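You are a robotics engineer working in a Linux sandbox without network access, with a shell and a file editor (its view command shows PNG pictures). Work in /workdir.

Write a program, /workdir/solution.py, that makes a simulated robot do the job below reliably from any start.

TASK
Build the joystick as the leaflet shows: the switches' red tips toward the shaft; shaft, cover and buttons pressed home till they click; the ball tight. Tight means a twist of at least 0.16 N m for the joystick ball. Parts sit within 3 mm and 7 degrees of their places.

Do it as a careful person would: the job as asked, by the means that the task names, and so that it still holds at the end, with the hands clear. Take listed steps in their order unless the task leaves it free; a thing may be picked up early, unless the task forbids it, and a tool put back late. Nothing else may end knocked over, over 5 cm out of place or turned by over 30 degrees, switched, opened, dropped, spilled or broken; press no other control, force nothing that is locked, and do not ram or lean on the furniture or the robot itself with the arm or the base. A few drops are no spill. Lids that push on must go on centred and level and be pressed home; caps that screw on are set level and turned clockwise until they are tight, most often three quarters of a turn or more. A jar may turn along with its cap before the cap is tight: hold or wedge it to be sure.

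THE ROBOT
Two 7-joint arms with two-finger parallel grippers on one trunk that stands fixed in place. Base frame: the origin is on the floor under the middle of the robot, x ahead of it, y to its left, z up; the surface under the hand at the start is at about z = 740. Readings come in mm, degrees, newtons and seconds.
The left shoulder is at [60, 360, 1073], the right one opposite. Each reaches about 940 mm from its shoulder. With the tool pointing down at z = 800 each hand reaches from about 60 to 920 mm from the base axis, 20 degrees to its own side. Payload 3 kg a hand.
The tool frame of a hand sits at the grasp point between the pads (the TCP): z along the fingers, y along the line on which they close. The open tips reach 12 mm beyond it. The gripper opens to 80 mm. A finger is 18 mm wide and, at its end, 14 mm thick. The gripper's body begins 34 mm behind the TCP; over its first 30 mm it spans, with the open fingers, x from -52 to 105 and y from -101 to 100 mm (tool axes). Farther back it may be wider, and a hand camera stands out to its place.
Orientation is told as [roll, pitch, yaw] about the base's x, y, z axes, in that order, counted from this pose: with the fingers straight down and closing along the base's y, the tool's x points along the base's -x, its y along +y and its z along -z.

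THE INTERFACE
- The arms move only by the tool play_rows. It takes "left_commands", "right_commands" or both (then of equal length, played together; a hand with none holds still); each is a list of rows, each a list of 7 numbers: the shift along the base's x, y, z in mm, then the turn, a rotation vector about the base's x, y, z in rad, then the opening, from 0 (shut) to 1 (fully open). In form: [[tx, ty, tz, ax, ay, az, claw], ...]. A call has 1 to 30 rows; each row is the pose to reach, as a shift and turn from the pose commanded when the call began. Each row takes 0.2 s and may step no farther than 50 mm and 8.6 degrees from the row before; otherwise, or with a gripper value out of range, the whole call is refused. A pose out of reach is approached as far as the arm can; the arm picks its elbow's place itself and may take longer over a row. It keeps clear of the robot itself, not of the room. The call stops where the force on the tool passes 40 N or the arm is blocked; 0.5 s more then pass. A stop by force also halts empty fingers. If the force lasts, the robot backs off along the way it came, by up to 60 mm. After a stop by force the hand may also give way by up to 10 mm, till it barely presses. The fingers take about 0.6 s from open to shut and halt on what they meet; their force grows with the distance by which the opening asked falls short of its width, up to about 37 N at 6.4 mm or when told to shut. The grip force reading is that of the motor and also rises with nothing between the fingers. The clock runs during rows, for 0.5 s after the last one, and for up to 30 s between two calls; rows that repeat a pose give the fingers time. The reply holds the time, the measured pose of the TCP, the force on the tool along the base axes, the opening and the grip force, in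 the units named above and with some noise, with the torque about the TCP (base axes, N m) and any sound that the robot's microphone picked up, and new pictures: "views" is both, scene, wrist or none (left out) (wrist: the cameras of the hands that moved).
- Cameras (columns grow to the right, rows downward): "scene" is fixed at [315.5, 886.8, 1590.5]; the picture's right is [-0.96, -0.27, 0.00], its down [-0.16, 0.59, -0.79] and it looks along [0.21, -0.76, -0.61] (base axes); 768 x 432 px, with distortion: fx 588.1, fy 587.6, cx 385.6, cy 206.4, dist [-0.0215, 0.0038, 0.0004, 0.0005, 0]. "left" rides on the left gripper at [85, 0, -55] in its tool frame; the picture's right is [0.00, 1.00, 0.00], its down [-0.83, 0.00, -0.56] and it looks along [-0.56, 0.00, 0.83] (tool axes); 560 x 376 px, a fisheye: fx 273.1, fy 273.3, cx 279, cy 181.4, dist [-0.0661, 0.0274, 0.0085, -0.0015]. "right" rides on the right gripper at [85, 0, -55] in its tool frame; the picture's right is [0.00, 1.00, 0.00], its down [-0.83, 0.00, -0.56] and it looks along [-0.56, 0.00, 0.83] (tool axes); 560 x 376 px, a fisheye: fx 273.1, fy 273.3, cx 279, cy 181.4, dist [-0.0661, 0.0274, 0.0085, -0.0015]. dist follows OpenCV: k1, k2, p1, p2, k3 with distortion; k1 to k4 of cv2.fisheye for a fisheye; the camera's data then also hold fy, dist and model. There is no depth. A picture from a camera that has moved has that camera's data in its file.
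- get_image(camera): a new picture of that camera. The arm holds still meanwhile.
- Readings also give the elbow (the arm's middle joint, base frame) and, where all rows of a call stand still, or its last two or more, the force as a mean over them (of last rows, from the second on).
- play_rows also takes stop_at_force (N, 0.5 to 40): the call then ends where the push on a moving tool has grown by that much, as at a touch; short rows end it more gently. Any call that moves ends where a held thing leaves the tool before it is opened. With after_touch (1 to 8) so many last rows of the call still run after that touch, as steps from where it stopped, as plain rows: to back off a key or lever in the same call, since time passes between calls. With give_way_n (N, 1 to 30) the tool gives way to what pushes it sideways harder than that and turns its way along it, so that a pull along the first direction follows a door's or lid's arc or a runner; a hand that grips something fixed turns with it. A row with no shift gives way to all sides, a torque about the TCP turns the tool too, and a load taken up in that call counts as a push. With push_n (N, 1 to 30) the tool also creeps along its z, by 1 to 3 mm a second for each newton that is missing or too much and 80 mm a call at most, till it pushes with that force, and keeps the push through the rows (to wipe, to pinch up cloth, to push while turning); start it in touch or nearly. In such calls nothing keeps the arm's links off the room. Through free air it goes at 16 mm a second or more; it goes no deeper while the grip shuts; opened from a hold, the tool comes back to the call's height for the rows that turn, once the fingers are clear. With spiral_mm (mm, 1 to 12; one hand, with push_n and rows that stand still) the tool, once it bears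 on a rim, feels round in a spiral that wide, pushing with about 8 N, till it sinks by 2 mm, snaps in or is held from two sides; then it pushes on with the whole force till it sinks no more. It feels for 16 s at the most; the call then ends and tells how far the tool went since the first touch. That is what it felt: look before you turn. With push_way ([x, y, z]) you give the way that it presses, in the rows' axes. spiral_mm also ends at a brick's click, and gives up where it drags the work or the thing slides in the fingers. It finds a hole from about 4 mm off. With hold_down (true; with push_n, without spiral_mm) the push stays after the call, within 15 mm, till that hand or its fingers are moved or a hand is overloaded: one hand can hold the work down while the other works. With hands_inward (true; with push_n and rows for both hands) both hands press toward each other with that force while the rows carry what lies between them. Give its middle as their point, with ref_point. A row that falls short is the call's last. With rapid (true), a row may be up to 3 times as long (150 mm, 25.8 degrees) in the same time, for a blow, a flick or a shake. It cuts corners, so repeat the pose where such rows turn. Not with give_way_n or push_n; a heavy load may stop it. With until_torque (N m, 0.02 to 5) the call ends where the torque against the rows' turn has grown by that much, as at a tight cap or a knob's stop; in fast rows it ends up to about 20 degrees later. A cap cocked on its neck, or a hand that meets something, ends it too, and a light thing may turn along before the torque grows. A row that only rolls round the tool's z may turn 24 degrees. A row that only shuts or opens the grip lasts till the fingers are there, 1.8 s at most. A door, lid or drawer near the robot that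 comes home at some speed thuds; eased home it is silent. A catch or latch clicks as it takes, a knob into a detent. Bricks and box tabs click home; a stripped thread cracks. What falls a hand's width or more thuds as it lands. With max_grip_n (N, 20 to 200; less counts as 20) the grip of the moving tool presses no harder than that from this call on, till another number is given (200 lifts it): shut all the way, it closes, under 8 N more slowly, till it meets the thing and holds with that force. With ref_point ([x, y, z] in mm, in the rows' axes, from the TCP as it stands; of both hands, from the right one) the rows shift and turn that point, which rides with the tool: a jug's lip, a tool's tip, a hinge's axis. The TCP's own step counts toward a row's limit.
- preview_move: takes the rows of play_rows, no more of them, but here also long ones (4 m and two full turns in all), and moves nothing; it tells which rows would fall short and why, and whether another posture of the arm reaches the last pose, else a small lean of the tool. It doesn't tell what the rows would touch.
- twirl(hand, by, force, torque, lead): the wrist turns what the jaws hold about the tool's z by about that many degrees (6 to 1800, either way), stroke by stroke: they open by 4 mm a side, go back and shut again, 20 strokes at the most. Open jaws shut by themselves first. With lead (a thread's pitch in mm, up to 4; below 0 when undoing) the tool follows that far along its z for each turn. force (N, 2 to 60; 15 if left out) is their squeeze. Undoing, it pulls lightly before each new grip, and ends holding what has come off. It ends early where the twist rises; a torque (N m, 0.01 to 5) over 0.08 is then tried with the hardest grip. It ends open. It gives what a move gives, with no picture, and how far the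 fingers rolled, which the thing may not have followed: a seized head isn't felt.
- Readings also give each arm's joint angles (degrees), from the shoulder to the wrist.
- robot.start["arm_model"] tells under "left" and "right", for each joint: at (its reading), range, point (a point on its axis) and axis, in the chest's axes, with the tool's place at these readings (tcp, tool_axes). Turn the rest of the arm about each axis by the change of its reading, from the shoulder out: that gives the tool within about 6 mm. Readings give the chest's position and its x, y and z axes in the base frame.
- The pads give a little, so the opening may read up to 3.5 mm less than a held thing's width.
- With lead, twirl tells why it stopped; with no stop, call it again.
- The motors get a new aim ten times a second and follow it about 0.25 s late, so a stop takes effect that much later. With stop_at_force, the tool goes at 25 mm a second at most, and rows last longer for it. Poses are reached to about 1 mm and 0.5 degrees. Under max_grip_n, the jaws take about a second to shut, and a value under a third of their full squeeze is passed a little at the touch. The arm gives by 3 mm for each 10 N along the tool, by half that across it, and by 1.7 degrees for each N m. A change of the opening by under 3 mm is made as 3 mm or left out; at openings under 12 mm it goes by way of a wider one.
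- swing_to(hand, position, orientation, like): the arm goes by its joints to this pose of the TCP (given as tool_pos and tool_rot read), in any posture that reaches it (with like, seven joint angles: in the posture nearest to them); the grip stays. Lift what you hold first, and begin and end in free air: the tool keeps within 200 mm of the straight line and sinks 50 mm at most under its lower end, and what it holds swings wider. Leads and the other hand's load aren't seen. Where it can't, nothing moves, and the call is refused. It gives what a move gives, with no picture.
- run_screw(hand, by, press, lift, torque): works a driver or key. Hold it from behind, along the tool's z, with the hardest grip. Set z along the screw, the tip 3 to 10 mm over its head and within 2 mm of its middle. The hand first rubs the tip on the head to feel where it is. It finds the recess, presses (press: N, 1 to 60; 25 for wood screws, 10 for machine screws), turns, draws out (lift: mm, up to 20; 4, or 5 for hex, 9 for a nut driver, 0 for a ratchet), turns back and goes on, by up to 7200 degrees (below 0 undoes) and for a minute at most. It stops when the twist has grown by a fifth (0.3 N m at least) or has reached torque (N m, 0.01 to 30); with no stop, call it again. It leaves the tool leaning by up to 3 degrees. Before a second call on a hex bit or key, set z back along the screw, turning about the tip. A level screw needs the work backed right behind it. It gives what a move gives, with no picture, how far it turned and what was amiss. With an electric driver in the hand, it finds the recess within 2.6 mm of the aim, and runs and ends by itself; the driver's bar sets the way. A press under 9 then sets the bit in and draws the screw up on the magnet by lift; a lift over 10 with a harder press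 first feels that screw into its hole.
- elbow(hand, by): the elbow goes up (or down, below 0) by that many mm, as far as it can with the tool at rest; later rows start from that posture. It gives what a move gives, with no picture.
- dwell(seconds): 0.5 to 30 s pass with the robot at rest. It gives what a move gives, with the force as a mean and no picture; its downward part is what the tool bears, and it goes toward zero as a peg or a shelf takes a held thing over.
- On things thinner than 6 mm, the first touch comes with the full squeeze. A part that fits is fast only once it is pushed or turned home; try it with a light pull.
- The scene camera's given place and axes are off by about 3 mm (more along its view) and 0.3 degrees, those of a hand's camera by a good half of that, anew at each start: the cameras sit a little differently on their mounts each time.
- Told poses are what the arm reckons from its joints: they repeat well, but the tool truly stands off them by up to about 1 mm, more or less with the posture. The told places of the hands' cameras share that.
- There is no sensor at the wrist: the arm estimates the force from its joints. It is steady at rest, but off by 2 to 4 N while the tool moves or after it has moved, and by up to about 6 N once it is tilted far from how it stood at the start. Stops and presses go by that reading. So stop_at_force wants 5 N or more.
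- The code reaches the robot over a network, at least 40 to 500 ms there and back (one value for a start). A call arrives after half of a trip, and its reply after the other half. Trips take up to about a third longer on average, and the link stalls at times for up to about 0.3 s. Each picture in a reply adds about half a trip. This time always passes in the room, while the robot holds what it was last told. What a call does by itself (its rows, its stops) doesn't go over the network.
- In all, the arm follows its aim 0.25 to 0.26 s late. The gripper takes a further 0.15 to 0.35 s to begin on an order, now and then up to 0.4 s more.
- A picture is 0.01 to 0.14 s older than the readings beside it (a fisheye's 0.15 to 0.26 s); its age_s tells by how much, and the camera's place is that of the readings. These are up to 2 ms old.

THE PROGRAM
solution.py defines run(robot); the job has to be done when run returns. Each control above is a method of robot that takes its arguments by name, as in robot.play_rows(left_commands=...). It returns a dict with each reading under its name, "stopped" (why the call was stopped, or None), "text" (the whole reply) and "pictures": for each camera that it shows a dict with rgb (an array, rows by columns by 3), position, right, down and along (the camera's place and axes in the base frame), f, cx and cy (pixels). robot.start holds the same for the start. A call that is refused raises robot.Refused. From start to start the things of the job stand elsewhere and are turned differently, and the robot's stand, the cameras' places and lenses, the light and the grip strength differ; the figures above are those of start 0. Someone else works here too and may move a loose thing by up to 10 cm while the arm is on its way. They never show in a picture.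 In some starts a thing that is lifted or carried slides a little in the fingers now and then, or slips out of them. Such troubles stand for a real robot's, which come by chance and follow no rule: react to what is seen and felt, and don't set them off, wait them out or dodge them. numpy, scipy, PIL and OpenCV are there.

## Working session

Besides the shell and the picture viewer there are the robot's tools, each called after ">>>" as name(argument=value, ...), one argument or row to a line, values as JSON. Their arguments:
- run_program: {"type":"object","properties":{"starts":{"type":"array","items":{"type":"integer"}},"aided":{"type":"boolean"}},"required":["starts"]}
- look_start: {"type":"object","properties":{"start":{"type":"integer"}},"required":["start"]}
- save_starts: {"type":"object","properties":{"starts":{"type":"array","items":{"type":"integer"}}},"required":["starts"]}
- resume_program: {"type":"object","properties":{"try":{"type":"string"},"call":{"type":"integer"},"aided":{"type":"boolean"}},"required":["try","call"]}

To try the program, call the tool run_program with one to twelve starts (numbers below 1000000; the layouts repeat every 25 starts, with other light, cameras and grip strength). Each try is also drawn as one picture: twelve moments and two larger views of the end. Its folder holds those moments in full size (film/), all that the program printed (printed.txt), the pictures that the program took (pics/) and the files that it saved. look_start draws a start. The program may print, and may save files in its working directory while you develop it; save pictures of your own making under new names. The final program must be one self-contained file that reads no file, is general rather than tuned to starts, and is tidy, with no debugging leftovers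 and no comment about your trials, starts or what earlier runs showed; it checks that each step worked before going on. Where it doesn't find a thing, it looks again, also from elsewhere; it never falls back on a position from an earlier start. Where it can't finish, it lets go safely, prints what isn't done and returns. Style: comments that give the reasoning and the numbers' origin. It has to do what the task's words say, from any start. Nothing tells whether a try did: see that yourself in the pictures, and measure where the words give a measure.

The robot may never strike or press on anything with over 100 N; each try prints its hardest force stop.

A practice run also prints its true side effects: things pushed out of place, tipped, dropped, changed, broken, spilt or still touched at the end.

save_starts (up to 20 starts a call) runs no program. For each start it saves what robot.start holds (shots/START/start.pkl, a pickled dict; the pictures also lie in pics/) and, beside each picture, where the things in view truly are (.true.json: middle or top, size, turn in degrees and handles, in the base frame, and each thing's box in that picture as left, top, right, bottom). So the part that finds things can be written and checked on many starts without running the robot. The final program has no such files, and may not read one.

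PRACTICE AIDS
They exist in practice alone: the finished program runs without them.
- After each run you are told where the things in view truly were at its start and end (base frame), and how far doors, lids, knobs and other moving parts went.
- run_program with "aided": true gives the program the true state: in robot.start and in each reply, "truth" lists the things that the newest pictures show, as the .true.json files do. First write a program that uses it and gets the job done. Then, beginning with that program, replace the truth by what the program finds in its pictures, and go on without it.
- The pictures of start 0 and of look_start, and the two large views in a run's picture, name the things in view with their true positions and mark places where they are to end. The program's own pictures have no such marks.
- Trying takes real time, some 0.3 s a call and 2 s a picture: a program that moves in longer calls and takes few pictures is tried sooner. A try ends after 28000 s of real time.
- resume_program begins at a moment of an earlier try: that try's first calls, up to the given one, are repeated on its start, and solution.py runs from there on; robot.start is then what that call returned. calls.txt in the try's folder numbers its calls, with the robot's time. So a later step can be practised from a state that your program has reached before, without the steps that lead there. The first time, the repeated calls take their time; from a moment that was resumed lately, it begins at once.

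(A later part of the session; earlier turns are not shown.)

>>> run_program(
  starts=[100,101,102,103,104,105,106,107,108,109,110,111],
)

```text
start 100: the program ran to its end; ended at 1024 s after 455 calls; force stops 0; side effects: none; picture: runs/039_start100/film.png
truly, at the start (base frame, mm): micro switch middle [641.0, -324.0, 745.0], turned 133.0 degrees; micro switch middle [498.0, -168.0, 745.0], turned -47.0 degrees; micro switch middle [612.0, 77.0, 745.0], turned -50.0 degrees; micro switch middle [747.0, -156.0, 745.0], turned 49.0 degrees; centring bush middle [774.0, -78.0, 747.0], turned -137.0 degrees; dust washer middle [702.0, -324.0, 752.0], turned -108.0 degrees; shaft sleeve middle [535.0, -407.0, 746.0], turned 177.0 degrees; joystick shaft middle [721.0, -264.0, 777.0], turned -108.0 degrees; joystick cover middle [757.0, 111.0, 763.0], turned 81.0 degrees; fire button middle [605.0, 16.0, 754.0], turned -77.0 degrees; fire button middle [536.0, 125.0, 754.0], turned 123.0 degrees; joystick ball middle [562.0, 214.0, 756.0], turned 61.0 degrees; joystick base middle [630.0, -130.0, 750.0], turned -90.0 degrees; blue adapter middle [600.0, 275.0, 748.0], turned -98.0 degrees; screw tin middle [695.0, 275.0, 750.0], turned -70.0 degrees; white kit box right front ear middle [510.0, 352.0, 741.0], turned to -0.0 degrees (shut 90.0, open 0.0)
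truly, at the end (base frame, mm): micro switch middle [605.0, -105.0, 760.0], turned -91.0 degrees; micro switch middle [632.0, -80.0, 760.0], turned 178.0 degrees; micro switch middle [630.0, -131.0, 760.0], turned -2.0 degrees; micro switch middle [656.0, -106.0, 760.0], turned 88.0 degrees; centring bush middle [631.0, -105.0, 773.0], turned -137.0 degrees; dust washer middle [631.0, -105.0, 796.0], turned 14.0 degrees; shaft sleeve middle [631.0, -105.0, 804.0], turned -154.0 degrees; joystick shaft middle [631.0, -106.0, 788.0], turned -2.0 degrees; joystick cover middle [630.0, -130.0, 772.0], turned -92.0 degrees; fire button middle [608.0, -171.0, 781.0], turned -94.0 degrees; fire button middle [650.0, -172.0, 781.0], turned 91.0 degrees; joystick ball middle [631.0, -106.0, 827.0], turned 29.0 degrees; joystick base middle [630.0, -130.0, 750.0], turned -92.0 degrees; parts block middle [712.0, -294.0, 745.0], turned -108.0 degrees; leaflet middle [956.0, -91.0, 873.0], turned -96.0 degrees; white kit box inner wall middle [463.0, 460.0, 741.0], turned to 0.0 degrees (shut 90.0, open 0.0)
truly, parts that move: white kit box right front ear turns from 90 (shut) to 0 (open) degrees: -0 at the start, -0 to -0 on the way, -0 at the end; white kit box inner wall turns from 90 (shut) to 0 (open) degrees: 0 at the start, 0 to 0 on the way, 0 at the end; white kit box wall top turns from 90 (shut) to 0 (open) degrees: -0 at the start, -0 to -0 on the way, -0 at the end; white kit box front wall turns from 90 (shut) to 0 (open) degrees: -0 at the start, -0 to -0 on the way, -0 at the end; white kit box right side turns from 90 (shut) to 0 (open) degrees: 0 at the start, 0 to 0 on the way, 0 at the end
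switch 4: the fingers did not close squarely on the switch
The joystick is built.

start 101: the program ran to its end; ended at 883 s after 458 calls; force stops 0; side effects: none; picture: runs/039_start101/film.png
truly, at the start (base frame, mm): micro switch middle [497.0, -432.0, 745.0], turned -42.0 degrees; micro switch middle [754.0, -389.0, 745.0], turned 109.0 degrees; micro switch middle [547.0, -528.0, 745.0], turned -7.0 degrees; micro switch middle [458.0, -178.0, 745.0], turned 8.0 degrees; centring bush middle [450.0, -436.0, 747.0], turned -112.0 degrees; dust washer middle [634.0, -423.0, 752.0], turned -97.0 degrees; shaft sleeve middle [531.0, -270.0, 746.0], turned 155.0 degrees; joystick shaft middle [641.0, -360.0, 777.0], turned -97.0 degrees; joystick cover middle [724.0, -32.0, 763.0], turned 25.0 degrees; fire button middle [516.0, -72.0, 754.0], turned 101.0 degrees; fire button middle [584.0, 98.0, 754.0], turned -107.0 degrees; joystick ball middle [472.0, -302.0, 756.0], turned 70.0 degrees; blue adapter middle [600.0, 175.0, 748.0], turned -98.0 degrees; joystick base middle [630.0, -230.0, 750.0], turned -90.0 degrees; screw tin middle [695.0, 175.0, 750.0], turned -70.0 degrees; white kit box right side middle [608.0, 252.0, 741.0], turned to 0.0 degrees (shut 90.0, open 0.0)
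truly, at the end (base frame, mm): micro switch middle [605.0, -203.0, 760.0], turned -97.0 degrees; micro switch middle [655.0, -209.0, 760.0], turned 83.0 degrees; micro switch middle [633.0, -181.0, 760.0], turned 173.0 degrees; micro switch middle [627.0, -232.0, 760.0], turned -7.0 degrees; centring bush middle [631.0, -206.0, 773.0], turned -89.0 degrees; dust washer middle [630.0, -206.0, 796.0], turned 8.0 degrees; shaft sleeve middle [630.0, -206.0, 804.0], turned 149.0 degrees; joystick shaft middle [630.0, -206.0, 788.0], turned -7.0 degrees; joystick cover middle [627.0, -230.0, 772.0], turned -97.0 degrees; fire button middle [643.0, -274.0, 781.0], turned 64.0 degrees; fire button middle [601.0, -269.0, 781.0], turned -144.0 degrees; joystick ball middle [630.0, -206.0, 827.0], turned 63.0 degrees; joystick base middle [627.0, -230.0, 750.0], turned -97.0 degrees; parts block middle [637.0, -392.0, 745.0], turned -97.0 degrees; leaflet middle [960.0, -272.0, 873.0], turned -83.0 degrees; white kit box inner wall middle [463.0, 360.0, 741.0], turned to 0.0 degrees (shut 90.0, open 0.0)
truly, parts that move: white kit box right side turns from 90 (shut) to 0 (open) degrees: 0 at the start, 0 to 0 on the way, 0 at the end; white kit box inner wall turns from 90 (shut) to 0 (open) degrees: 0 at the start, 0 to 0 on the way, 0 at the end; white kit box wall top turns from 90 (shut) to 0 (open) degrees: -0 at the start, -0 to -0 on the way, -0 at the end; white kit box front wall turns from 90 (shut) to 0 (open) degrees: -0 at the start, -0 to -0 on the way, -0 at the end; white kit box left front ear turns from 90 (shut) to 0 (open) degrees: -0 at the start, -0 to -0 on the way, -0 at the end; white kit box right front ear turns from 90 (shut) to 0 (open) degrees: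 -0 at the start, -0 to -0 on the way, -0 at the end; white kit box right back ear turns from 90 (shut) to 0 (open) degrees: 0 at the start, 0 to 0 on the way, 0 at the end
switch 3: the fingers did not close squarely on the switch
The joystick is built.

start 102: the program ran to its end; ended at 3877 s after 1924 calls; force stops 0; side effects: none; picture: runs/039_start102/film.png
truly, at the start (base frame, mm): micro switch middle [584.0, -177.0, 745.0], turned -65.0 degrees; micro switch middle [542.0, -406.0, 745.0], turned 89.0 degrees; micro switch middle [556.0, -6.0, 745.0], turned 140.0 degrees; micro switch middle [506.0, -84.0, 745.0], turned -4.0 degrees; centring bush middle [657.0, 29.0, 747.0], turned 108.0 degrees; dust washer middle [639.0, -325.0, 752.0], turned -97.0 degrees; shaft sleeve middle [564.0, -354.0, 746.0], turned -15.0 degrees; joystick shaft middle [646.0, -263.0, 777.0], turned -97.0 degrees; joystick cover middle [729.0, 123.0, 763.0], turned -170.0 degrees; fire button middle [502.0, 127.0, 754.0], turned -66.0 degrees; fire button middle [531.0, -138.0, 754.0], turned 114.0 degrees; joystick ball middle [575.0, -257.0, 756.0], turned -15.0 degrees; parts block middle [643.0, -294.0, 745.0], turned -97.0 degrees; blue adapter middle [650.0, 275.0, 748.0], turned -98.0 degrees; joystick base middle [680.0, -130.0, 750.0], turned -90.0 degrees; white kit box right front ear middle [560.0, 352.0, 741.0], turned to -0.0 degrees (shut 90.0, open 0.0)
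truly, at the end (base frame, mm): micro switch middle [680.0, -80.0, 760.0], turned 180.0 degrees; micro switch middle [706.0, -105.0, 760.0], turned 90.0 degrees; micro switch middle [655.0, -105.0, 760.0], turned -90.0 degrees; micro switch middle [680.0, -131.0, 760.0], turned 0.0 degrees; centring bush middle [681.0, -105.0, 773.0], turned 93.0 degrees; dust washer middle [639.0, -325.0, 752.0], turned -97.0 degrees; shaft sleeve middle [564.0, -354.0, 746.0], turned -15.0 degrees; joystick shaft middle [680.0, -106.0, 788.0], turned 1.0 degrees; joystick cover middle [680.0, -130.0, 772.0], turned -90.0 degrees; fire button middle [520.0, 111.0, 753.0], turned -89.0 degrees; fire button middle [702.0, -172.0, 781.0], turned 101.0 degrees; joystick ball middle [575.0, -257.0, 756.0], turned -15.0 degrees; parts block middle [643.0, -294.0, 745.0], turned -97.0 degrees; joystick base middle [680.0, -130.0, 750.0], turned -90.0 degrees; white kit box inner wall middle [513.0, 460.0, 741.0], turned to 0.0 degrees (shut 90.0, open 0.0); white kit box wall top middle [537.0, 460.0, 741.0], turned to -0.0 degrees (shut 90.0, open 0.0)
truly, parts that move: white kit box right front ear turns from 90 (shut) to 0 (open) degrees: -0 at the start, -0 to -0 on the way, -0 at the end; white kit box inner wall turns from 90 (shut) to 0 (open) degrees: 0 at the start, 0 to 0 on the way, 0 at the end; white kit box wall top turns from 90 (shut) to 0 (open) degrees: -0 at the start, -0 to -0 on the way, -0 at the end; white kit box right side turns from 90 (shut) to 0 (open) degrees: 0 at the start, 0 to 0 on the way, 0 at the end; white kit box right back ear turns from 90 (shut) to 0 (open) degrees: 0 at the start, 0 to 0 on the way, 0 at the end
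switch 1: the switch slipped out of the fingers
switch 4: no loose switch is to be seen
switch 4: no loose switch is to be seen
switch 4: no loose switch is to be seen
switch 4: no loose switch is to be seen
switch 4: no loose switch is to be seen
switch 4: no loose switch is to be seen
switch 4: no loose switch is to be seen
switch 4: no loose switch is to be seen
switch 4: no loose switch is to be seen
cover: the cover slipped out of the fingers
cover: the cover slipped out of the fingers
button 1: the button slipped out of the fingers
button 2: no loose button is to be seen
button 2: no loose button is to be seen
button 2: no loose button is to be seen
button 2: no loose button is to be seen
button 2: no loose button is to be seen
button 2: no loose button is to be seen
button 2: no loose button is to be seen
button 2: no loose button is to be seen
button 2: no loose button is to be seen
button 2: no loose button is to be seen
Stopped, as no loose button is to be seen. Not done: button 2, washer, sleeve, ball

start 103: the program ran to its end; ended at 872 s after 456 calls; force stops 0; side effects: none; picture: runs/039_start103/film.png
truly, at the start (base frame, mm): micro switch middle [578.0, -316.0, 745.0], turned -132.0 degrees; micro switch middle [654.0, -507.0, 745.0], turned -120.0 degrees; micro switch middle [643.0, -35.0, 745.0], turned -7.0 degrees; micro switch middle [827.0, -290.0, 745.0], turned -83.0 degrees; centring bush middle [572.0, -249.0, 747.0], turned 86.0 degrees; dust washer middle [759.0, -509.0, 752.0], turned -90.0 degrees; shaft sleeve middle [849.0, -361.0, 746.0], turned -73.0 degrees; joystick shaft middle [759.0, -446.0, 777.0], turned -90.0 degrees; joystick cover middle [796.0, 0.0, 763.0], turned 21.0 degrees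; fire button middle [836.0, -182.0, 754.0], turned -178.0 degrees; fire button middle [855.0, -243.0, 754.0], turned -179.0 degrees; joystick ball middle [611.0, -439.0, 756.0], turned -66.0 degrees; white kit box right front ear middle [610.0, 202.0, 741.0], turned to -0.0 degrees (shut 90.0, open 0.0)
truly, at the end (base frame, mm): micro switch middle [757.0, -259.0, 760.0], turned 81.0 degrees; micro switch middle [728.0, -281.0, 760.0], turned -9.0 degrees; micro switch middle [707.0, -252.0, 760.0], turned -99.0 degrees; centring bush middle [733.0, -256.0, 773.0], turned 81.0 degrees; dust washer middle [732.0, -256.0, 796.0], turned 7.0 degrees; shaft sleeve middle [732.0, -255.0, 804.0], turned -67.0 degrees; joystick shaft middle [732.0, -256.0, 788.0], turned -8.0 degrees; joystick cover middle [728.0, -280.0, 772.0], turned -99.0 degrees; fire button middle [701.0, -318.0, 781.0], turned 158.0 degrees; fire button middle [743.0, -324.0, 781.0], turned -143.0 degrees; joystick ball middle [732.0, -256.0, 827.0], turned -59.0 degrees; joystick base middle [728.0, -280.0, 750.0], turned -99.0 degrees; parts block middle [759.0, -478.0, 745.0], turned -90.0 degrees; leaflet middle [1055.0, -287.0, 873.0], turned -86.0 degrees; white kit box inner wall middle [563.0, 310.0, 741.0], turned to 0.0 degrees (shut 90.0, open 0.0); blue adapter middle [700.0, 125.0, 748.0], turned -98.0 degrees
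truly, parts that move: white kit box right front ear turns from 90 (shut) to 0 (open) degrees: -0 at the start, -0 to -0 on the way, -0 at the end; white kit box inner wall turns from 90 (shut) to 0 (open) degrees: 0 at the start, 0 to 0 on the way, 0 at the end; white kit box wall top turns from 90 (shut) to 0 (open) degrees: -0 at the start, -0 to -0 on the way, -0 at the end; white kit box left front ear turns from 90 (shut) to 0 (open) degrees: -0 at the start, -0 to -0 on the way, -0 at the end; white kit box front wall turns from 90 (shut) to 0 (open) degrees: -0 at the start, -0 to -0 on the way, -0 at the end; white kit box right side turns from 90 (shut) to 0 (open) degrees: 0 at the start, 0 to 0 on the way, 0 at the end; white kit box right back ear turns from 90 (shut) to 0 (open) degrees: 0 at the start, 0 to 0 on the way, 0 at the end
The joystick is built.

start 104: the program ran to its end; ended at 839 s after 437 calls; force stops 0; side effects: none; picture: runs/039_start104/film.png
truly, at the start (base frame, mm): micro switch middle [582.0, -174.0, 745.0], turned -47.0 degrees; micro switch middle [540.0, -76.0, 745.0], turned 116.0 degrees; micro switch middle [809.0, -383.0, 745.0], turned 120.0 degrees; micro switch middle [585.0, -251.0, 745.0], turned -137.0 degrees; centring bush middle [553.0, -308.0, 747.0], turned 143.0 degrees; dust washer middle [629.0, -470.0, 752.0], turned -113.0 degrees; shaft sleeve middle [525.0, -432.0, 746.0], turned 165.0 degrees; joystick shaft middle [653.0, -412.0, 777.0], turned -113.0 degrees; joystick cover middle [727.0, 2.0, 763.0], turned -90.0 degrees; fire button middle [495.0, 39.0, 754.0], turned -5.0 degrees; fire button middle [488.0, -54.0, 754.0], turned -138.0 degrees; joystick ball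 middle [506.0, -147.0, 756.0], turned -139.0 degrees; parts block middle [641.0, -441.0, 745.0], turned -113.0 degrees; blue adapter middle [650.0, 175.0, 748.0], turned -98.0 degrees; screw tin middle [745.0, 175.0, 750.0], turned -70.0 degrees; white kit box right side middle [658.0, 252.0, 741.0], turned to 0.0 degrees (shut 90.0, open 0.0)
truly, at the end (base frame, mm): micro switch middle [682.0, -183.0, 760.0], turned 175.0 degrees; micro switch middle [655.0, -205.0, 760.0], turned -95.0 degrees; micro switch middle [678.0, -233.0, 760.0], turned -5.0 degrees; micro switch middle [705.0, -210.0, 760.0], turned 85.0 degrees; centring bush middle [680.0, -208.0, 773.0], turned 148.0 degrees; dust washer middle [680.0, -208.0, 796.0], turned 25.0 degrees; shaft sleeve middle [679.0, -208.0, 804.0], turned 175.0 degrees; joystick shaft middle [680.0, -208.0, 788.0], turned -5.0 degrees; joystick cover middle [678.0, -232.0, 772.0], turned -95.0 degrees; fire button middle [653.0, -272.0, 781.0], turned -40.0 degrees; fire button middle [695.0, -276.0, 781.0], turned -174.0 degrees; joystick ball middle [680.0, -208.0, 827.0], turned -160.0 degrees; joystick base middle [678.0, -232.0, 750.0], turned -95.0 degrees; parts block middle [641.0, -441.0, 745.0], turned -113.0 degrees; leaflet middle [964.0, -154.0, 873.0], turned -91.0 degrees; white kit box inner wall middle [513.0, 360.0, 741.0], turned to 0.0 degrees (shut 90.0, open 0.0)
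truly, parts that move: white kit box right side turns from 90 (shut) to 0 (open) degrees: 0 at the start, 0 to 0 on the way, 0 at the end; white kit box inner wall turns from 90 (shut) to 0 (open) degrees: 0 at the start, 0 to 0 on the way, 0 at the end; white kit box wall top turns from 90 (shut) to 0 (open) degrees: -0 at the start, -0 to -0 on the way, -0 at the end; white kit box front wall turns from 90 (shut) to 0 (open) degrees: -0 at the start, -0 to -0 on the way, -0 at the end; white kit box right front ear turns from 90 (shut) to 0 (open) degrees: -0 at the start, -0 to -0 on the way, -0 at the end; white kit box right back ear turns from 90 (shut) to 0 (open) degrees: 0 at the start, 0 to 0 on the way, 0 at the end
The joystick is built.

start 105: the program ran to its end; ended at 858 s after 444 calls; force stops 0; side effects: none; picture: runs/039_start105/film.png
truly, at the start (base frame, mm): micro switch middle [740.0, -508.0, 745.0], turned -44.0 degrees; micro switch middle [525.0, -157.0, 745.0], turned 131.0 degrees; micro switch middle [523.0, -261.0, 745.0], turned -98.0 degrees; micro switch middle [440.0, -233.0, 745.0], turned 143.0 degrees; centring bush middle [446.0, -422.0, 747.0], turned 138.0 degrees; dust washer middle [695.0, -422.0, 752.0], turned -94.0 degrees; shaft sleeve middle [637.0, -538.0, 746.0], turned 43.0 degrees; joystick shaft middle [699.0, -359.0, 777.0], turned -94.0 degrees; joystick cover middle [598.0, 48.0, 763.0], turned -178.0 degrees; fire button middle [671.0, -102.0, 754.0], turned 35.0 degrees; fire button middle [577.0, -103.0, 754.0], turned 99.0 degrees; joystick ball middle [738.0, -238.0, 756.0], turned 36.0 degrees; parts block middle [697.0, -391.0, 745.0], turned -94.0 degrees; blue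 adapter middle [600.0, 175.0, 748.0], turned -98.0 degrees; joystick base middle [630.0, -230.0, 750.0], turned -90.0 degrees; white kit box right front ear middle [510.0, 252.0, 741.0], turned to -0.0 degrees (shut 90.0, open 0.0)
truly, at the end (base frame, mm): micro switch middle [604.0, -203.0, 760.0], turned -95.0 degrees; micro switch middle [631.0, -180.0, 760.0], turned 175.0 degrees; micro switch middle [628.0, -231.0, 760.0], turned -5.0 degrees; micro switch middle [655.0, -207.0, 760.0], turned 86.0 degrees; centring bush middle [630.0, -206.0, 773.0], turned 162.0 degrees; dust washer middle [630.0, -205.0, 796.0], turned 11.0 degrees; shaft sleeve middle [630.0, -206.0, 804.0], turned 83.0 degrees; joystick shaft middle [629.0, -206.0, 788.0], turned -4.0 degrees; joystick cover middle [628.0, -230.0, 772.0], turned -95.0 degrees; fire button middle [603.0, -270.0, 781.0], turned 15.0 degrees; fire button middle [645.0, -273.0, 781.0], turned 79.0 degrees; joystick ball middle [629.0, -206.0, 827.0], turned 31.0 degrees; joystick base middle [628.0, -230.0, 750.0], turned -95.0 degrees; parts block middle [697.0, -391.0, 745.0], turned -94.0 degrees; leaflet middle [884.0, -322.0, 873.0], turned -92.0 degrees; white kit box inner wall middle [463.0, 360.0, 741.0], turned to 0.0 degrees (shut 90.0, open 0.0)
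truly, parts that move: white kit box right front ear turns from 90 (shut) to 0 (open) degrees: -0 at the start, -0 to -0 on the way, -0 at the end; white kit box inner wall turns from 90 (shut) to 0 (open) degrees: 0 at the start, 0 to 0 on the way, 0 at the end; white kit box wall top turns from 90 (shut) to 0 (open) degrees: -0 at the start, -0 to -0 on the way, -0 at the end; white kit box front wall turns from 90 (shut) to 0 (open) degrees: -0 at the start, -0 to -0 on the way, -0 at the end; white kit box left front ear turns from 90 (shut) to 0 (open) degrees: -0 at the start, -0 to -0 on the way, -0 at the end; white kit box right side turns from 90 (shut) to 0 (open) degrees: 0 at the start, 0 to 0 on the way, 0 at the end; white kit box right back ear turns from 90 (shut) to 0 (open) degrees: 0 at the start, 0 to 0 on the way, 0 at the end
cover: the fingers did not close squarely on the cover
The joystick is built.

start 106: the program ran to its end; ended at 1082 s after 479 calls; force stops 0; side effects: none; picture: runs/039_start106/film.png
truly, at the start (base frame, mm): micro switch middle [417.0, -83.0, 745.0], turned -117.0 degrees; micro switch middle [526.0, -280.0, 745.0], turned -54.0 degrees; micro switch middle [766.0, -304.0, 745.0], turned 173.0 degrees; micro switch middle [714.0, -340.0, 745.0], turned -67.0 degrees; centring bush middle [791.0, -200.0, 747.0], turned 1.0 degrees; dust washer middle [639.0, -446.0, 752.0], turned -74.0 degrees; shaft sleeve middle [499.0, -228.0, 746.0], turned 25.0 degrees; joystick shaft middle [621.0, -386.0, 777.0], turned -74.0 degrees; joystick cover middle [560.0, 36.0, 763.0], turned 94.0 degrees; fire button middle [440.0, 30.0, 754.0], turned 135.0 degrees; fire button middle [483.0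, -432.0, 754.0], turned 51.0 degrees; joystick ball middle [681.0, -86.0, 756.0], turned -1.0 degrees; blue adapter middle [600.0, 175.0, 748.0], turned -98.0 degrees; parts block middle [630.0, -416.0, 745.0], turned -74.0 degrees; screw tin middle [695.0, 175.0, 750.0], turned -70.0 degrees; white kit box right side middle [608.0, 252.0, 741.0], turned to 0.0 degrees (shut 90.0, open 0.0)
truly, at the end (base frame, mm): micro switch middle [655.0, -206.0, 760.0], turned 89.0 degrees; micro switch middle [630.0, -231.0, 760.0], turned -1.0 degrees; micro switch middle [630.0, -181.0, 760.0], turned 179.0 degrees; micro switch middle [605.0, -206.0, 760.0], turned -91.0 degrees; centring bush middle [630.0, -206.0, 773.0], turned 0.0 degrees; dust washer middle [630.0, -206.0, 796.0], turned 30.0 degrees; shaft sleeve middle [630.0, -206.0, 804.0], turned 25.0 degrees; joystick shaft middle [630.0, -206.0, 788.0], turned 0.0 degrees; joystick cover middle [629.0, -230.0, 772.0], turned -90.0 degrees; fire button middle [650.0, -272.0, 781.0], turned 104.0 degrees; fire button middle [608.0, -272.0, 781.0], turned 66.0 degrees; joystick ball middle [630.0, -206.0, 827.0], turned -16.0 degrees; joystick base middle [629.0, -230.0, 750.0], turned -90.0 degrees; parts block middle [630.0, -416.0, 745.0], turned -74.0 degrees; leaflet middle [932.0, -269.0, 873.0], turned -90.0 degrees; white kit box inner wall middle [463.0, 360.0, 741.0], turned to 0.0 degrees (shut 90.0, open 0.0)
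truly, parts that move: white kit box right side turns from 90 (shut) to 0 (open) degrees: 0 at the start, 0 to 0 on the way, 0 at the end; white kit box inner wall turns from 90 (shut) to 0 (open) degrees: 0 at the start, 0 to 0 on the way, 0 at the end; white kit box wall top turns from 90 (shut) to 0 (open) degrees: -0 at the start, -0 to -0 on the way, -0 at the end; white kit box front wall turns from 90 (shut) to 0 (open) degrees: -0 at the start, -0 to -0 on the way, -0 at the end; white kit box left front ear turns from 90 (shut) to 0 (open) degrees: -0 at the start, -0 to -0 on the way, -0 at the end; white kit box right front ear turns from 90 (shut) to 0 (open) degrees: -0 at the start, -0 to -0 on the way, -0 at the end
cover: the cover meets nothing where it should
The joystick is built.

start 107: the program ran to its end; ended at 1478 s after 1275 calls; force stops 0; side effects: none; picture: runs/039_start107/film.png
truly, at the start (base frame, mm): micro switch middle [689.0, -308.0, 745.0], turned -54.0 degrees; micro switch middle [921.0, -218.0, 745.0], turned 121.0 degrees; micro switch middle [600.0, -319.0, 745.0], turned 93.0 degrees; micro switch middle [593.0, -246.0, 745.0], turned 34.0 degrees; centring bush middle [736.0, -332.0, 747.0], turned 126.0 degrees; dust washer middle [803.0, -310.0, 752.0], turned -85.0 degrees; shaft sleeve middle [613.0, -108.0, 746.0], turned 69.0 degrees; joystick shaft middle [798.0, -247.0, 777.0], turned -85.0 degrees; joystick cover middle [840.0, 124.0, 763.0], turned -65.0 degrees; fire button middle [643.0, -39.0, 754.0], turned 38.0 degrees; fire button middle [784.0, 1.0, 754.0], turned 87.0 degrees; joystick ball middle [621.0, 98.0, 756.0], turned -43.0 degrees; white kit box right front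 ear middle [660.0, 352.0, 741.0], turned to -0.0 degrees (shut 90.0, open 0.0); blue adapter middle [750.0, 275.0, 748.0], turned -98.0 degrees
truly, at the end (base frame, mm): micro switch middle [754.0, -105.0, 760.0], turned -92.0 degrees; micro switch middle [778.0, -131.0, 760.0], turned -2.0 degrees; micro switch middle [805.0, -107.0, 760.0], turned 88.0 degrees; centring bush middle [779.0, -106.0, 773.0], turned 145.0 degrees; dust washer middle [779.0, -106.0, 796.0], turned 10.0 degrees; shaft sleeve middle [779.0, -106.0, 804.0], turned 67.0 degrees; joystick shaft middle [779.0, -106.0, 788.0], turned -2.0 degrees; joystick cover middle [778.0, -130.0, 772.0], turned -92.0 degrees; fire button middle [798.0, -173.0, 781.0], turned 21.0 degrees; fire button middle [756.0, -171.0, 781.0], turned 70.0 degrees; joystick ball middle [779.0, -106.0, 827.0], turned -61.0 degrees; joystick base middle [778.0, -130.0, 750.0], turned -92.0 degrees; parts block middle [800.0, -279.0, 745.0], turned -85.0 degrees; leaflet middle [1105.0, -113.0, 873.0], turned -104.0 degrees; blue adapter middle [750.0, 275.0, 748.0], turned -98.0 degrees; screw tin middle [845.0, 275.0, 750.0], turned -70.0 degrees
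truly, parts that move: white kit box right front ear turns from 90 (shut) to 0 (open) degrees: -0 at the start, -0 to -0 on the way, -0 at the end; white kit box inner wall turns from 90 (shut) to 0 (open) degrees: 0 at the start, 0 to 0 on the way, 0 at the end; white kit box wall top turns from 90 (shut) to 0 (open) degrees: -0 at the start, -0 to -0 on the way, -0 at the end; white kit box right back ear turns from 90 (shut) to 0 (open) degrees: 0 at the start, 0 to 0 on the way, 0 at the end; white kit box right side turns from 90 (shut) to 0 (open) degrees: 0 at the start, 0 to 0 on the way, 0 at the end
far parts: the button is no longer where it was
cover: there is no way to get at the cover
cover: the cover meets nothing where it should
The joystick is built.

start 108: the program ran to its end; ended at 1354 s after 700 calls; force stops 0; side effects: none; picture: runs/039_start108/film.png
truly, at the start (base frame, mm): micro switch middle [646.0, -295.0, 745.0], turned 118.0 degrees; micro switch middle [454.0, -183.0, 745.0], turned -57.0 degrees; micro switch middle [778.0, -397.0, 745.0], turned 151.0 degrees; micro switch middle [468.0, -471.0, 745.0], turned 1.0 degrees; centring bush middle [503.0, -387.0, 747.0], turned -26.0 degrees; dust washer middle [582.0, -416.0, 752.0], turned -103.0 degrees; shaft sleeve middle [710.0, -383.0, 746.0], turned -17.0 degrees; joystick shaft middle [596.0, -355.0, 777.0], turned -103.0 degrees; joystick cover middle [700.0, 11.0, 763.0], turned -165.0 degrees; fire button middle [502.0, 84.0, 754.0], turned -149.0 degrees; fire button middle [473.0, -6.0, 754.0], turned 2.0 degrees; joystick ball middle [518.0, -89.0, 756.0], turned 50.0 degrees; screw tin middle [695.0, 225.0, 750.0], turned -70.0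 degrees; blue adapter middle [600.0, 225.0, 748.0], turned -98.0 degrees; joystick base middle [630.0, -180.0, 750.0], turned -90.0 degrees; parts block middle [589.0, -385.0, 745.0], turned -103.0 degrees
truly, at the end (base frame, mm): micro switch middle [602.0, -158.0, 760.0], turned -93.0 degrees; micro switch middle [652.0, -161.0, 760.0], turned 88.0 degrees; micro switch middle [628.0, -134.0, 760.0], turned 178.0 degrees; micro switch middle [626.0, -184.0, 760.0], turned -2.0 degrees; centring bush middle [628.0, -159.0, 773.0], turned 1.0 degrees; dust washer middle [627.0, -159.0, 796.0], turned 28.0 degrees; shaft sleeve middle [627.0, -159.0, 804.0], turned -5.0 degrees; joystick shaft middle [627.0, -159.0, 788.0], turned -2.0 degrees; joystick cover middle [626.0, -183.0, 772.0], turned -92.0 degrees; fire button middle [603.0, -224.0, 781.0], turned 173.0 degrees; fire button middle [645.0, -226.0, 781.0], turned -31.0 degrees; joystick ball middle [627.0, -159.0, 827.0], turned 32.0 degrees; joystick base middle [626.0, -183.0, 750.0], turned -92.0 degrees; parts block middle [589.0, -385.0, 745.0], turned -103.0 degrees; leaflet middle [948.0, -149.0, 873.0], turned -80.0 degrees; white kit box inner wall middle [463.0, 410.0, 741.0], turned to 0.0 degrees (shut 90.0, open 0.0)
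truly, parts that move: white kit box inner wall turns from 90 (shut) to 0 (open) degrees: 0 at the start, 0 to 0 on the way, 0 at the end; white kit box wall top turns from 90 (shut) to 0 (open) degrees: -0 at the start, -0 to -0 on the way, -0 at the end; white kit box front wall turns from 90 (shut) to 0 (open) degrees: -0 at the start, -0 to -0 on the way, -0 at the end; white kit box right side turns from 90 (shut) to 0 (open) degrees: 0 at the start, 0 to 0 on the way, 0 at the end; white kit box right front ear turns from 90 (shut) to 0 (open) degrees: -0 at the start, -0 to -0 on the way, -0 at the end
switch 3: the switch is no longer where it was
switch 4: the switch slipped out of the fingers
cover: the base is no longer where it was
button 1: the button slipped out of the fingers
The joystick is built.

start 109: the program ran to its end; ended at 1170 s after 567 calls; force stops 0; side effects: none; picture: runs/039_start109/film.png
truly, at the start (base frame, mm): micro switch middle [706.0, -343.0, 745.0], turned -22.0 degrees; micro switch middle [671.0, -221.0, 745.0], turned -14.0 degrees; micro switch middle [879.0, -147.0, 745.0], turned -46.0 degrees; micro switch middle [669.0, 14.0, 745.0], turned -79.0 degrees; centring bush middle [791.0, -461.0, 747.0], turned -164.0 degrees; dust washer middle [786.0, -362.0, 752.0], turned -124.0 degrees; shaft sleeve middle [585.0, -253.0, 746.0], turned -149.0 degrees; joystick shaft middle [821.0, -309.0, 777.0], turned -124.0 degrees; joystick cover middle [714.0, 151.0, 763.0], turned -93.0 degrees; fire button middle [884.0, -68.0, 754.0], turned 51.0 degrees; fire button middle [614.0, -7.0, 754.0], turned -87.0 degrees; joystick ball middle [590.0, -120.0, 756.0], turned -153.0 degrees
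truly, at the end (base frame, mm): micro switch middle [781.0, -81.0, 760.0], turned 178.0 degrees; micro switch middle [755.0, -105.0, 760.0], turned -92.0 degrees; micro switch middle [805.0, -107.0, 760.0], turned 88.0 degrees; micro switch middle [779.0, -131.0, 760.0], turned -3.0 degrees; centring bush middle [780.0, -106.0, 773.0], turned -136.0 degrees; dust washer middle [780.0, -106.0, 796.0], turned 12.0 degrees; shaft sleeve middle [780.0, -106.0, 804.0], turned -136.0 degrees; joystick shaft middle [780.0, -106.0, 788.0], turned -2.0 degrees; joystick cover middle [779.0, -130.0, 772.0], turned -92.0 degrees; fire button middle [757.0, -171.0, 781.0], turned 154.0 degrees; fire button middle [799.0, -173.0, 781.0], turned -90.0 degrees; joystick ball middle [780.0, -106.0, 827.0], turned -155.0 degrees; joystick base middle [779.0, -130.0, 750.0], turned -92.0 degrees; parts block middle [804.0, -336.0, 745.0], turned -124.0 degrees; leaflet middle [1048.0, -253.0, 873.0], turned -83.0 degrees; blue adapter middle [750.0, 275.0, 748.0], turned -98.0 degrees
truly, parts that move: white kit box inner wall turns from 90 (shut) to 0 (open) degrees: 0 at the start, 0 to 0 on the way, 0 at the end; white kit box wall top turns from 90 (shut) to 0 (open) degrees: -0 at the start, -0 to -0 on the way, -0 at the end; white kit box right front ear turns from 90 (shut) to 0 (open) degrees: -0 at the start, -0 to -0 on the way, -0 at the end; white kit box right side turns from 90 (shut) to 0 (open) degrees: 0 at the start, 0 to 0 on the way, 0 at the end
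switch 2: the switch is no longer where it was
button 1: the button 1 meets nothing where it should
The joystick is built.

start 110: the program ran to its end; ended at 1323 s after 814 calls; force stops 0; side effects: none; picture: runs/039_start110/film.png
truly, at the start (base frame, mm): micro switch middle [646.0, -324.0, 745.0], turned 1.0 degrees; micro switch middle [573.0, -256.0, 745.0], turned 150.0 degrees; micro switch middle [715.0, -363.0, 745.0], turned -174.0 degrees; micro switch middle [775.0, -310.0, 745.0], turned 151.0 degrees; centring bush middle [690.0, -152.0, 747.0], turned 150.0 degrees; dust washer middle [849.0, -407.0, 752.0], turned -124.0 degrees; shaft sleeve middle [672.0, -408.0, 746.0], turned -5.0 degrees; joystick shaft middle [884.0, -355.0, 777.0], turned -124.0 degrees; joystick cover middle [792.0, 32.0, 763.0], turned -126.0 degrees; fire button middle [625.0, -209.0, 754.0], turned -85.0 degrees; fire button middle [896.0, -107.0, 754.0], turned 153.0 degrees; joystick ball middle [606.0, 11.0, 756.0], turned 83.0 degrees; joystick base middle [780.0, -180.0, 750.0], turned -90.0 degrees; blue adapter middle [750.0, 225.0, 748.0], turned -98.0 degrees; screw tin middle [845.0, 225.0, 750.0], turned -70.0 degrees; white kit box right front ear middle [660.0, 302.0, 741.0], turned to -0.0 degrees (shut 90.0, open 0.0)
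truly, at the end (base frame, mm): micro switch middle [806.0, -157.0, 760.0], turned 87.0 degrees; micro switch middle [755.0, -155.0, 760.0], turned -93.0 degrees; micro switch middle [779.0, -181.0, 760.0], turned -3.0 degrees; micro switch middle [781.0, -130.0, 760.0], turned 177.0 degrees; centring bush middle [780.0, -155.0, 773.0], turned 146.0 degrees; dust washer middle [780.0, -155.0, 796.0], turned 13.0 degrees; shaft sleeve middle [780.0, -156.0, 804.0], turned 8.0 degrees; joystick shaft middle [780.0, -156.0, 788.0], turned -3.0 degrees; joystick cover middle [779.0, -180.0, 772.0], turned -93.0 degrees; fire button middle [756.0, -221.0, 781.0], turned 103.0 degrees; fire button middle [798.0, -223.0, 781.0], turned -135.0 degrees; joystick ball middle [780.0, -156.0, 827.0], turned 66.0 degrees; joystick base middle [779.0, -180.0, 750.0], turned -93.0 degrees; parts block middle [867.0, -381.0, 745.0], turned -124.0 degrees; leaflet middle [1108.0, -172.0, 873.0], turned -105.0 degrees; blue adapter middle [750.0, 225.0, 748.0], turned -98.0 degrees
truly, parts that move: white kit box right front ear turns from 90 (shut) to 0 (open) degrees: -0 at the start, -0 to -0 on the way, -0 at the end; white kit box inner wall turns from 90 (shut) to 0 (open) degrees: 0 at the start, 0 to 0 on the way, 0 at the end; white kit box wall top turns from 90 (shut) to 0 (open) degrees: -0 at the start, -0 to -0 on the way, -0 at the end; white kit box right back ear turns from 90 (shut) to 0 (open) degrees: 0 at the start, 0 to 0 on the way, 0 at the end; white kit box right side turns from 90 (shut) to 0 (open) degrees: 0 at the start, 0 to 0 on the way, 0 at the end
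button 1: the button slipped out of the fingers
button 1: the button 1 meets nothing where it should
button 2: the button 2 meets nothing where it should
The joystick is built.

start 111: the program ran to its end; ended at 985 s after 504 calls; force stops 0; side effects: none; picture: runs/039_start111/film.png
truly, at the start (base frame, mm): micro switch middle [820.0, -343.0, 745.0], turned -102.0 degrees; micro switch middle [571.0, -100.0, 745.0], turned 158.0 degrees; micro switch middle [661.0, -503.0, 745.0], turned -109.0 degrees; micro switch middle [640.0, -395.0, 745.0], turned -152.0 degrees; centring bush middle [754.0, -99.0, 747.0], turned 93.0 degrees; dust washer middle [731.0, -427.0, 752.0], turned -74.0 degrees; shaft sleeve middle [556.0, -274.0, 746.0], turned 160.0 degrees; joystick shaft middle [713.0, -367.0, 777.0], turned -74.0 degrees; joystick cover middle [624.0, 22.0, 763.0], turned 122.0 degrees; fire button middle [498.0, 62.0, 754.0], turned 164.0 degrees; fire button middle [586.0, -228.0, 754.0], turned -180.0 degrees; joystick ball middle [502.0, -162.0, 756.0], turned 66.0 degrees; blue adapter middle [650.0, 175.0, 748.0], turned -98.0 degrees; white kit box right front ear middle [560.0, 252.0, 741.0], turned to -0.0 degrees (shut 90.0, open 0.0); joystick base middle [680.0, -230.0, 750.0], turned -90.0 degrees; screw tin middle [745.0, 175.0, 750.0], turned -70.0 degrees
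truly, at the end (base frame, mm): micro switch middle [681.0, -182.0, 760.0], turned 176.0 degrees; micro switch middle [678.0, -232.0, 760.0], turned -4.0 degrees; micro switch middle [704.0, -208.0, 760.0], turned 86.0 degrees; micro switch middle [654.0, -205.0, 760.0], turned -94.0 degrees; centring bush middle [680.0, -206.0, 773.0], turned 73.0 degrees; dust washer middle [680.0, -207.0, 796.0], turned 11.0 degrees; shaft sleeve middle [680.0, -207.0, 804.0], turned 156.0 degrees; joystick shaft middle [679.0, -207.0, 788.0], turned -4.0 degrees; joystick cover middle [678.0, -231.0, 772.0], turned -94.0 degrees; fire button middle [696.0, -274.0, 781.0], turned 130.0 degrees; fire button middle [654.0, -271.0, 781.0], turned 156.0 degrees; joystick ball middle [679.0, -207.0, 827.0], turned 47.0 degrees; joystick base middle [678.0, -231.0, 750.0], turned -94.0 degrees; parts block middle [722.0, -397.0, 745.0], turned -74.0 degrees; leaflet middle [964.0, -208.0, 873.0], turned -89.0 degrees; white kit box inner wall middle [513.0, 360.0, 741.0], turned to 0.0 degrees (shut 90.0, open 0.0)
truly, parts that move: white kit box right front ear turns from 90 (shut) to 0 (open) degrees: -0 at the start, -0 to -0 on the way, -0 at the end; white kit box inner wall turns from 90 (shut) to 0 (open) degrees: 0 at the start, 0 to 0 on the way, 0 at the end; white kit box wall top turns from 90 (shut) to 0 (open) degrees: -0 at the start, -0 to -0 on the way, -0 at the end; white kit box front wall turns from 90 (shut) to 0 (open) degrees: -0 at the start, -0 to -0 on the way, -0 at the end; white kit box left front ear turns from 90 (shut) to 0 (open) degrees: -0 at the start, -0 to -0 on the way, -0 at the end; white kit box right side turns from 90 (shut) to 0 (open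) degrees: 0 at the start, 0 to 0 on the way, 0 at the end
button 2: the fingers did not close squarely on the button
The joystick is built.
```

```bash
cd /workdir; ls runs/039_start102/pics | wc -l; ls runs/039_start102/pics | tail -50 | tr '\n' ' '; cat runs/039_start102/pics/$(ls runs/039_start102/pics | grep json | tail -1); grep -c get_image runs/039_start102/calls.txt; head -5 runs/039_start102/calls.txt; cat dev/vw.py
```

```text
948
830_right.json 830_right.png 833_right.json 833_right.png 838_right.json 838_right.png 841_right.json 841_right.png 844_right.json 844_right.png 847_right.json 847_right.png 854_right.json 854_right.png 857_right.json 857_right.png 860_right.json 860_right.png 863_right.json 863_right.png 866_right.json 866_right.png 869_right.json 869_right.png 872_right.json 872_right.png 878_right.json 878_right.png 881_right.json 881_right.png 884_right.json 884_right.png 887_right.json 887_right.png 894_right.json 894_right.png 897_right.json 897_right.png 900_right.json 900_right.png 903_right.json 903_right.png 908_right.json 908_right.png 911_right.json 911_right.png 914_right.json 914_right.png 917_right.json 917_right.png {"position": [605.9, 26.4, 947.9], "right": [0.9485, 0.3168, 0.004], "down": [0.2605, -0.7872, 0.5589], "along": [0.1802, -0.5291, -0.8293], "f": 273.1, "cx": 279.0, "cy": 181.4, "fy": 273.3, "dist": [-0.0661, 0.0274, 0.0085, -0.0015], "model": "fisheye", "age_s": 0.229}471
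1 2.7 s play_rows
2 5.2 s play_rows
3 7.2 s swing_to
4 9.6 s play_rows
5 11.2 s dwell
"""usage: vw.py rundir out.png sc n1 n2 ... : draws the fits of the given views"""
import sys; sys.path.insert(0,'/workdir/dev')
from util import *
def loadviews(d):
    views,saves=pickle.load(open(d+'/views.pkl','rb'))
    out=[]
    for n,p,m,t,w,tr,fits in views:
        v=View(p,Pose(*m),Pose(*t),w); v.n=n; v.truth=tr; v.fits=fits; out.append(v)
    return out,saves
KINDS={k.name:k for k in (*LOOSE_KINDS,BASE)}
if __name__=='__main__':
    V,_=loadviews(sys.argv[1]); ims=[]
    for a in sys.argv[4:]:
        full=a.endswith('f'); i=int(a.rstrip('f')); v=V[i]
        th=[Thing(KINDS[f[1]],Pose(f[2],f[3])) for f in v.fits if f[1] in KINDS]
        ims.append(draw(v,th,float(sys.argv[3]) if not full else 1,full=full or not th,label=f'v{i}'))
    cv2.imwrite(sys.argv[2],mont(ims) if 0 else np.hstack([np.pad(im,((0,max(i.shape[0] for i in ims)-im.shape[0]),(0,4),(0,0))) for im in ims]))
```

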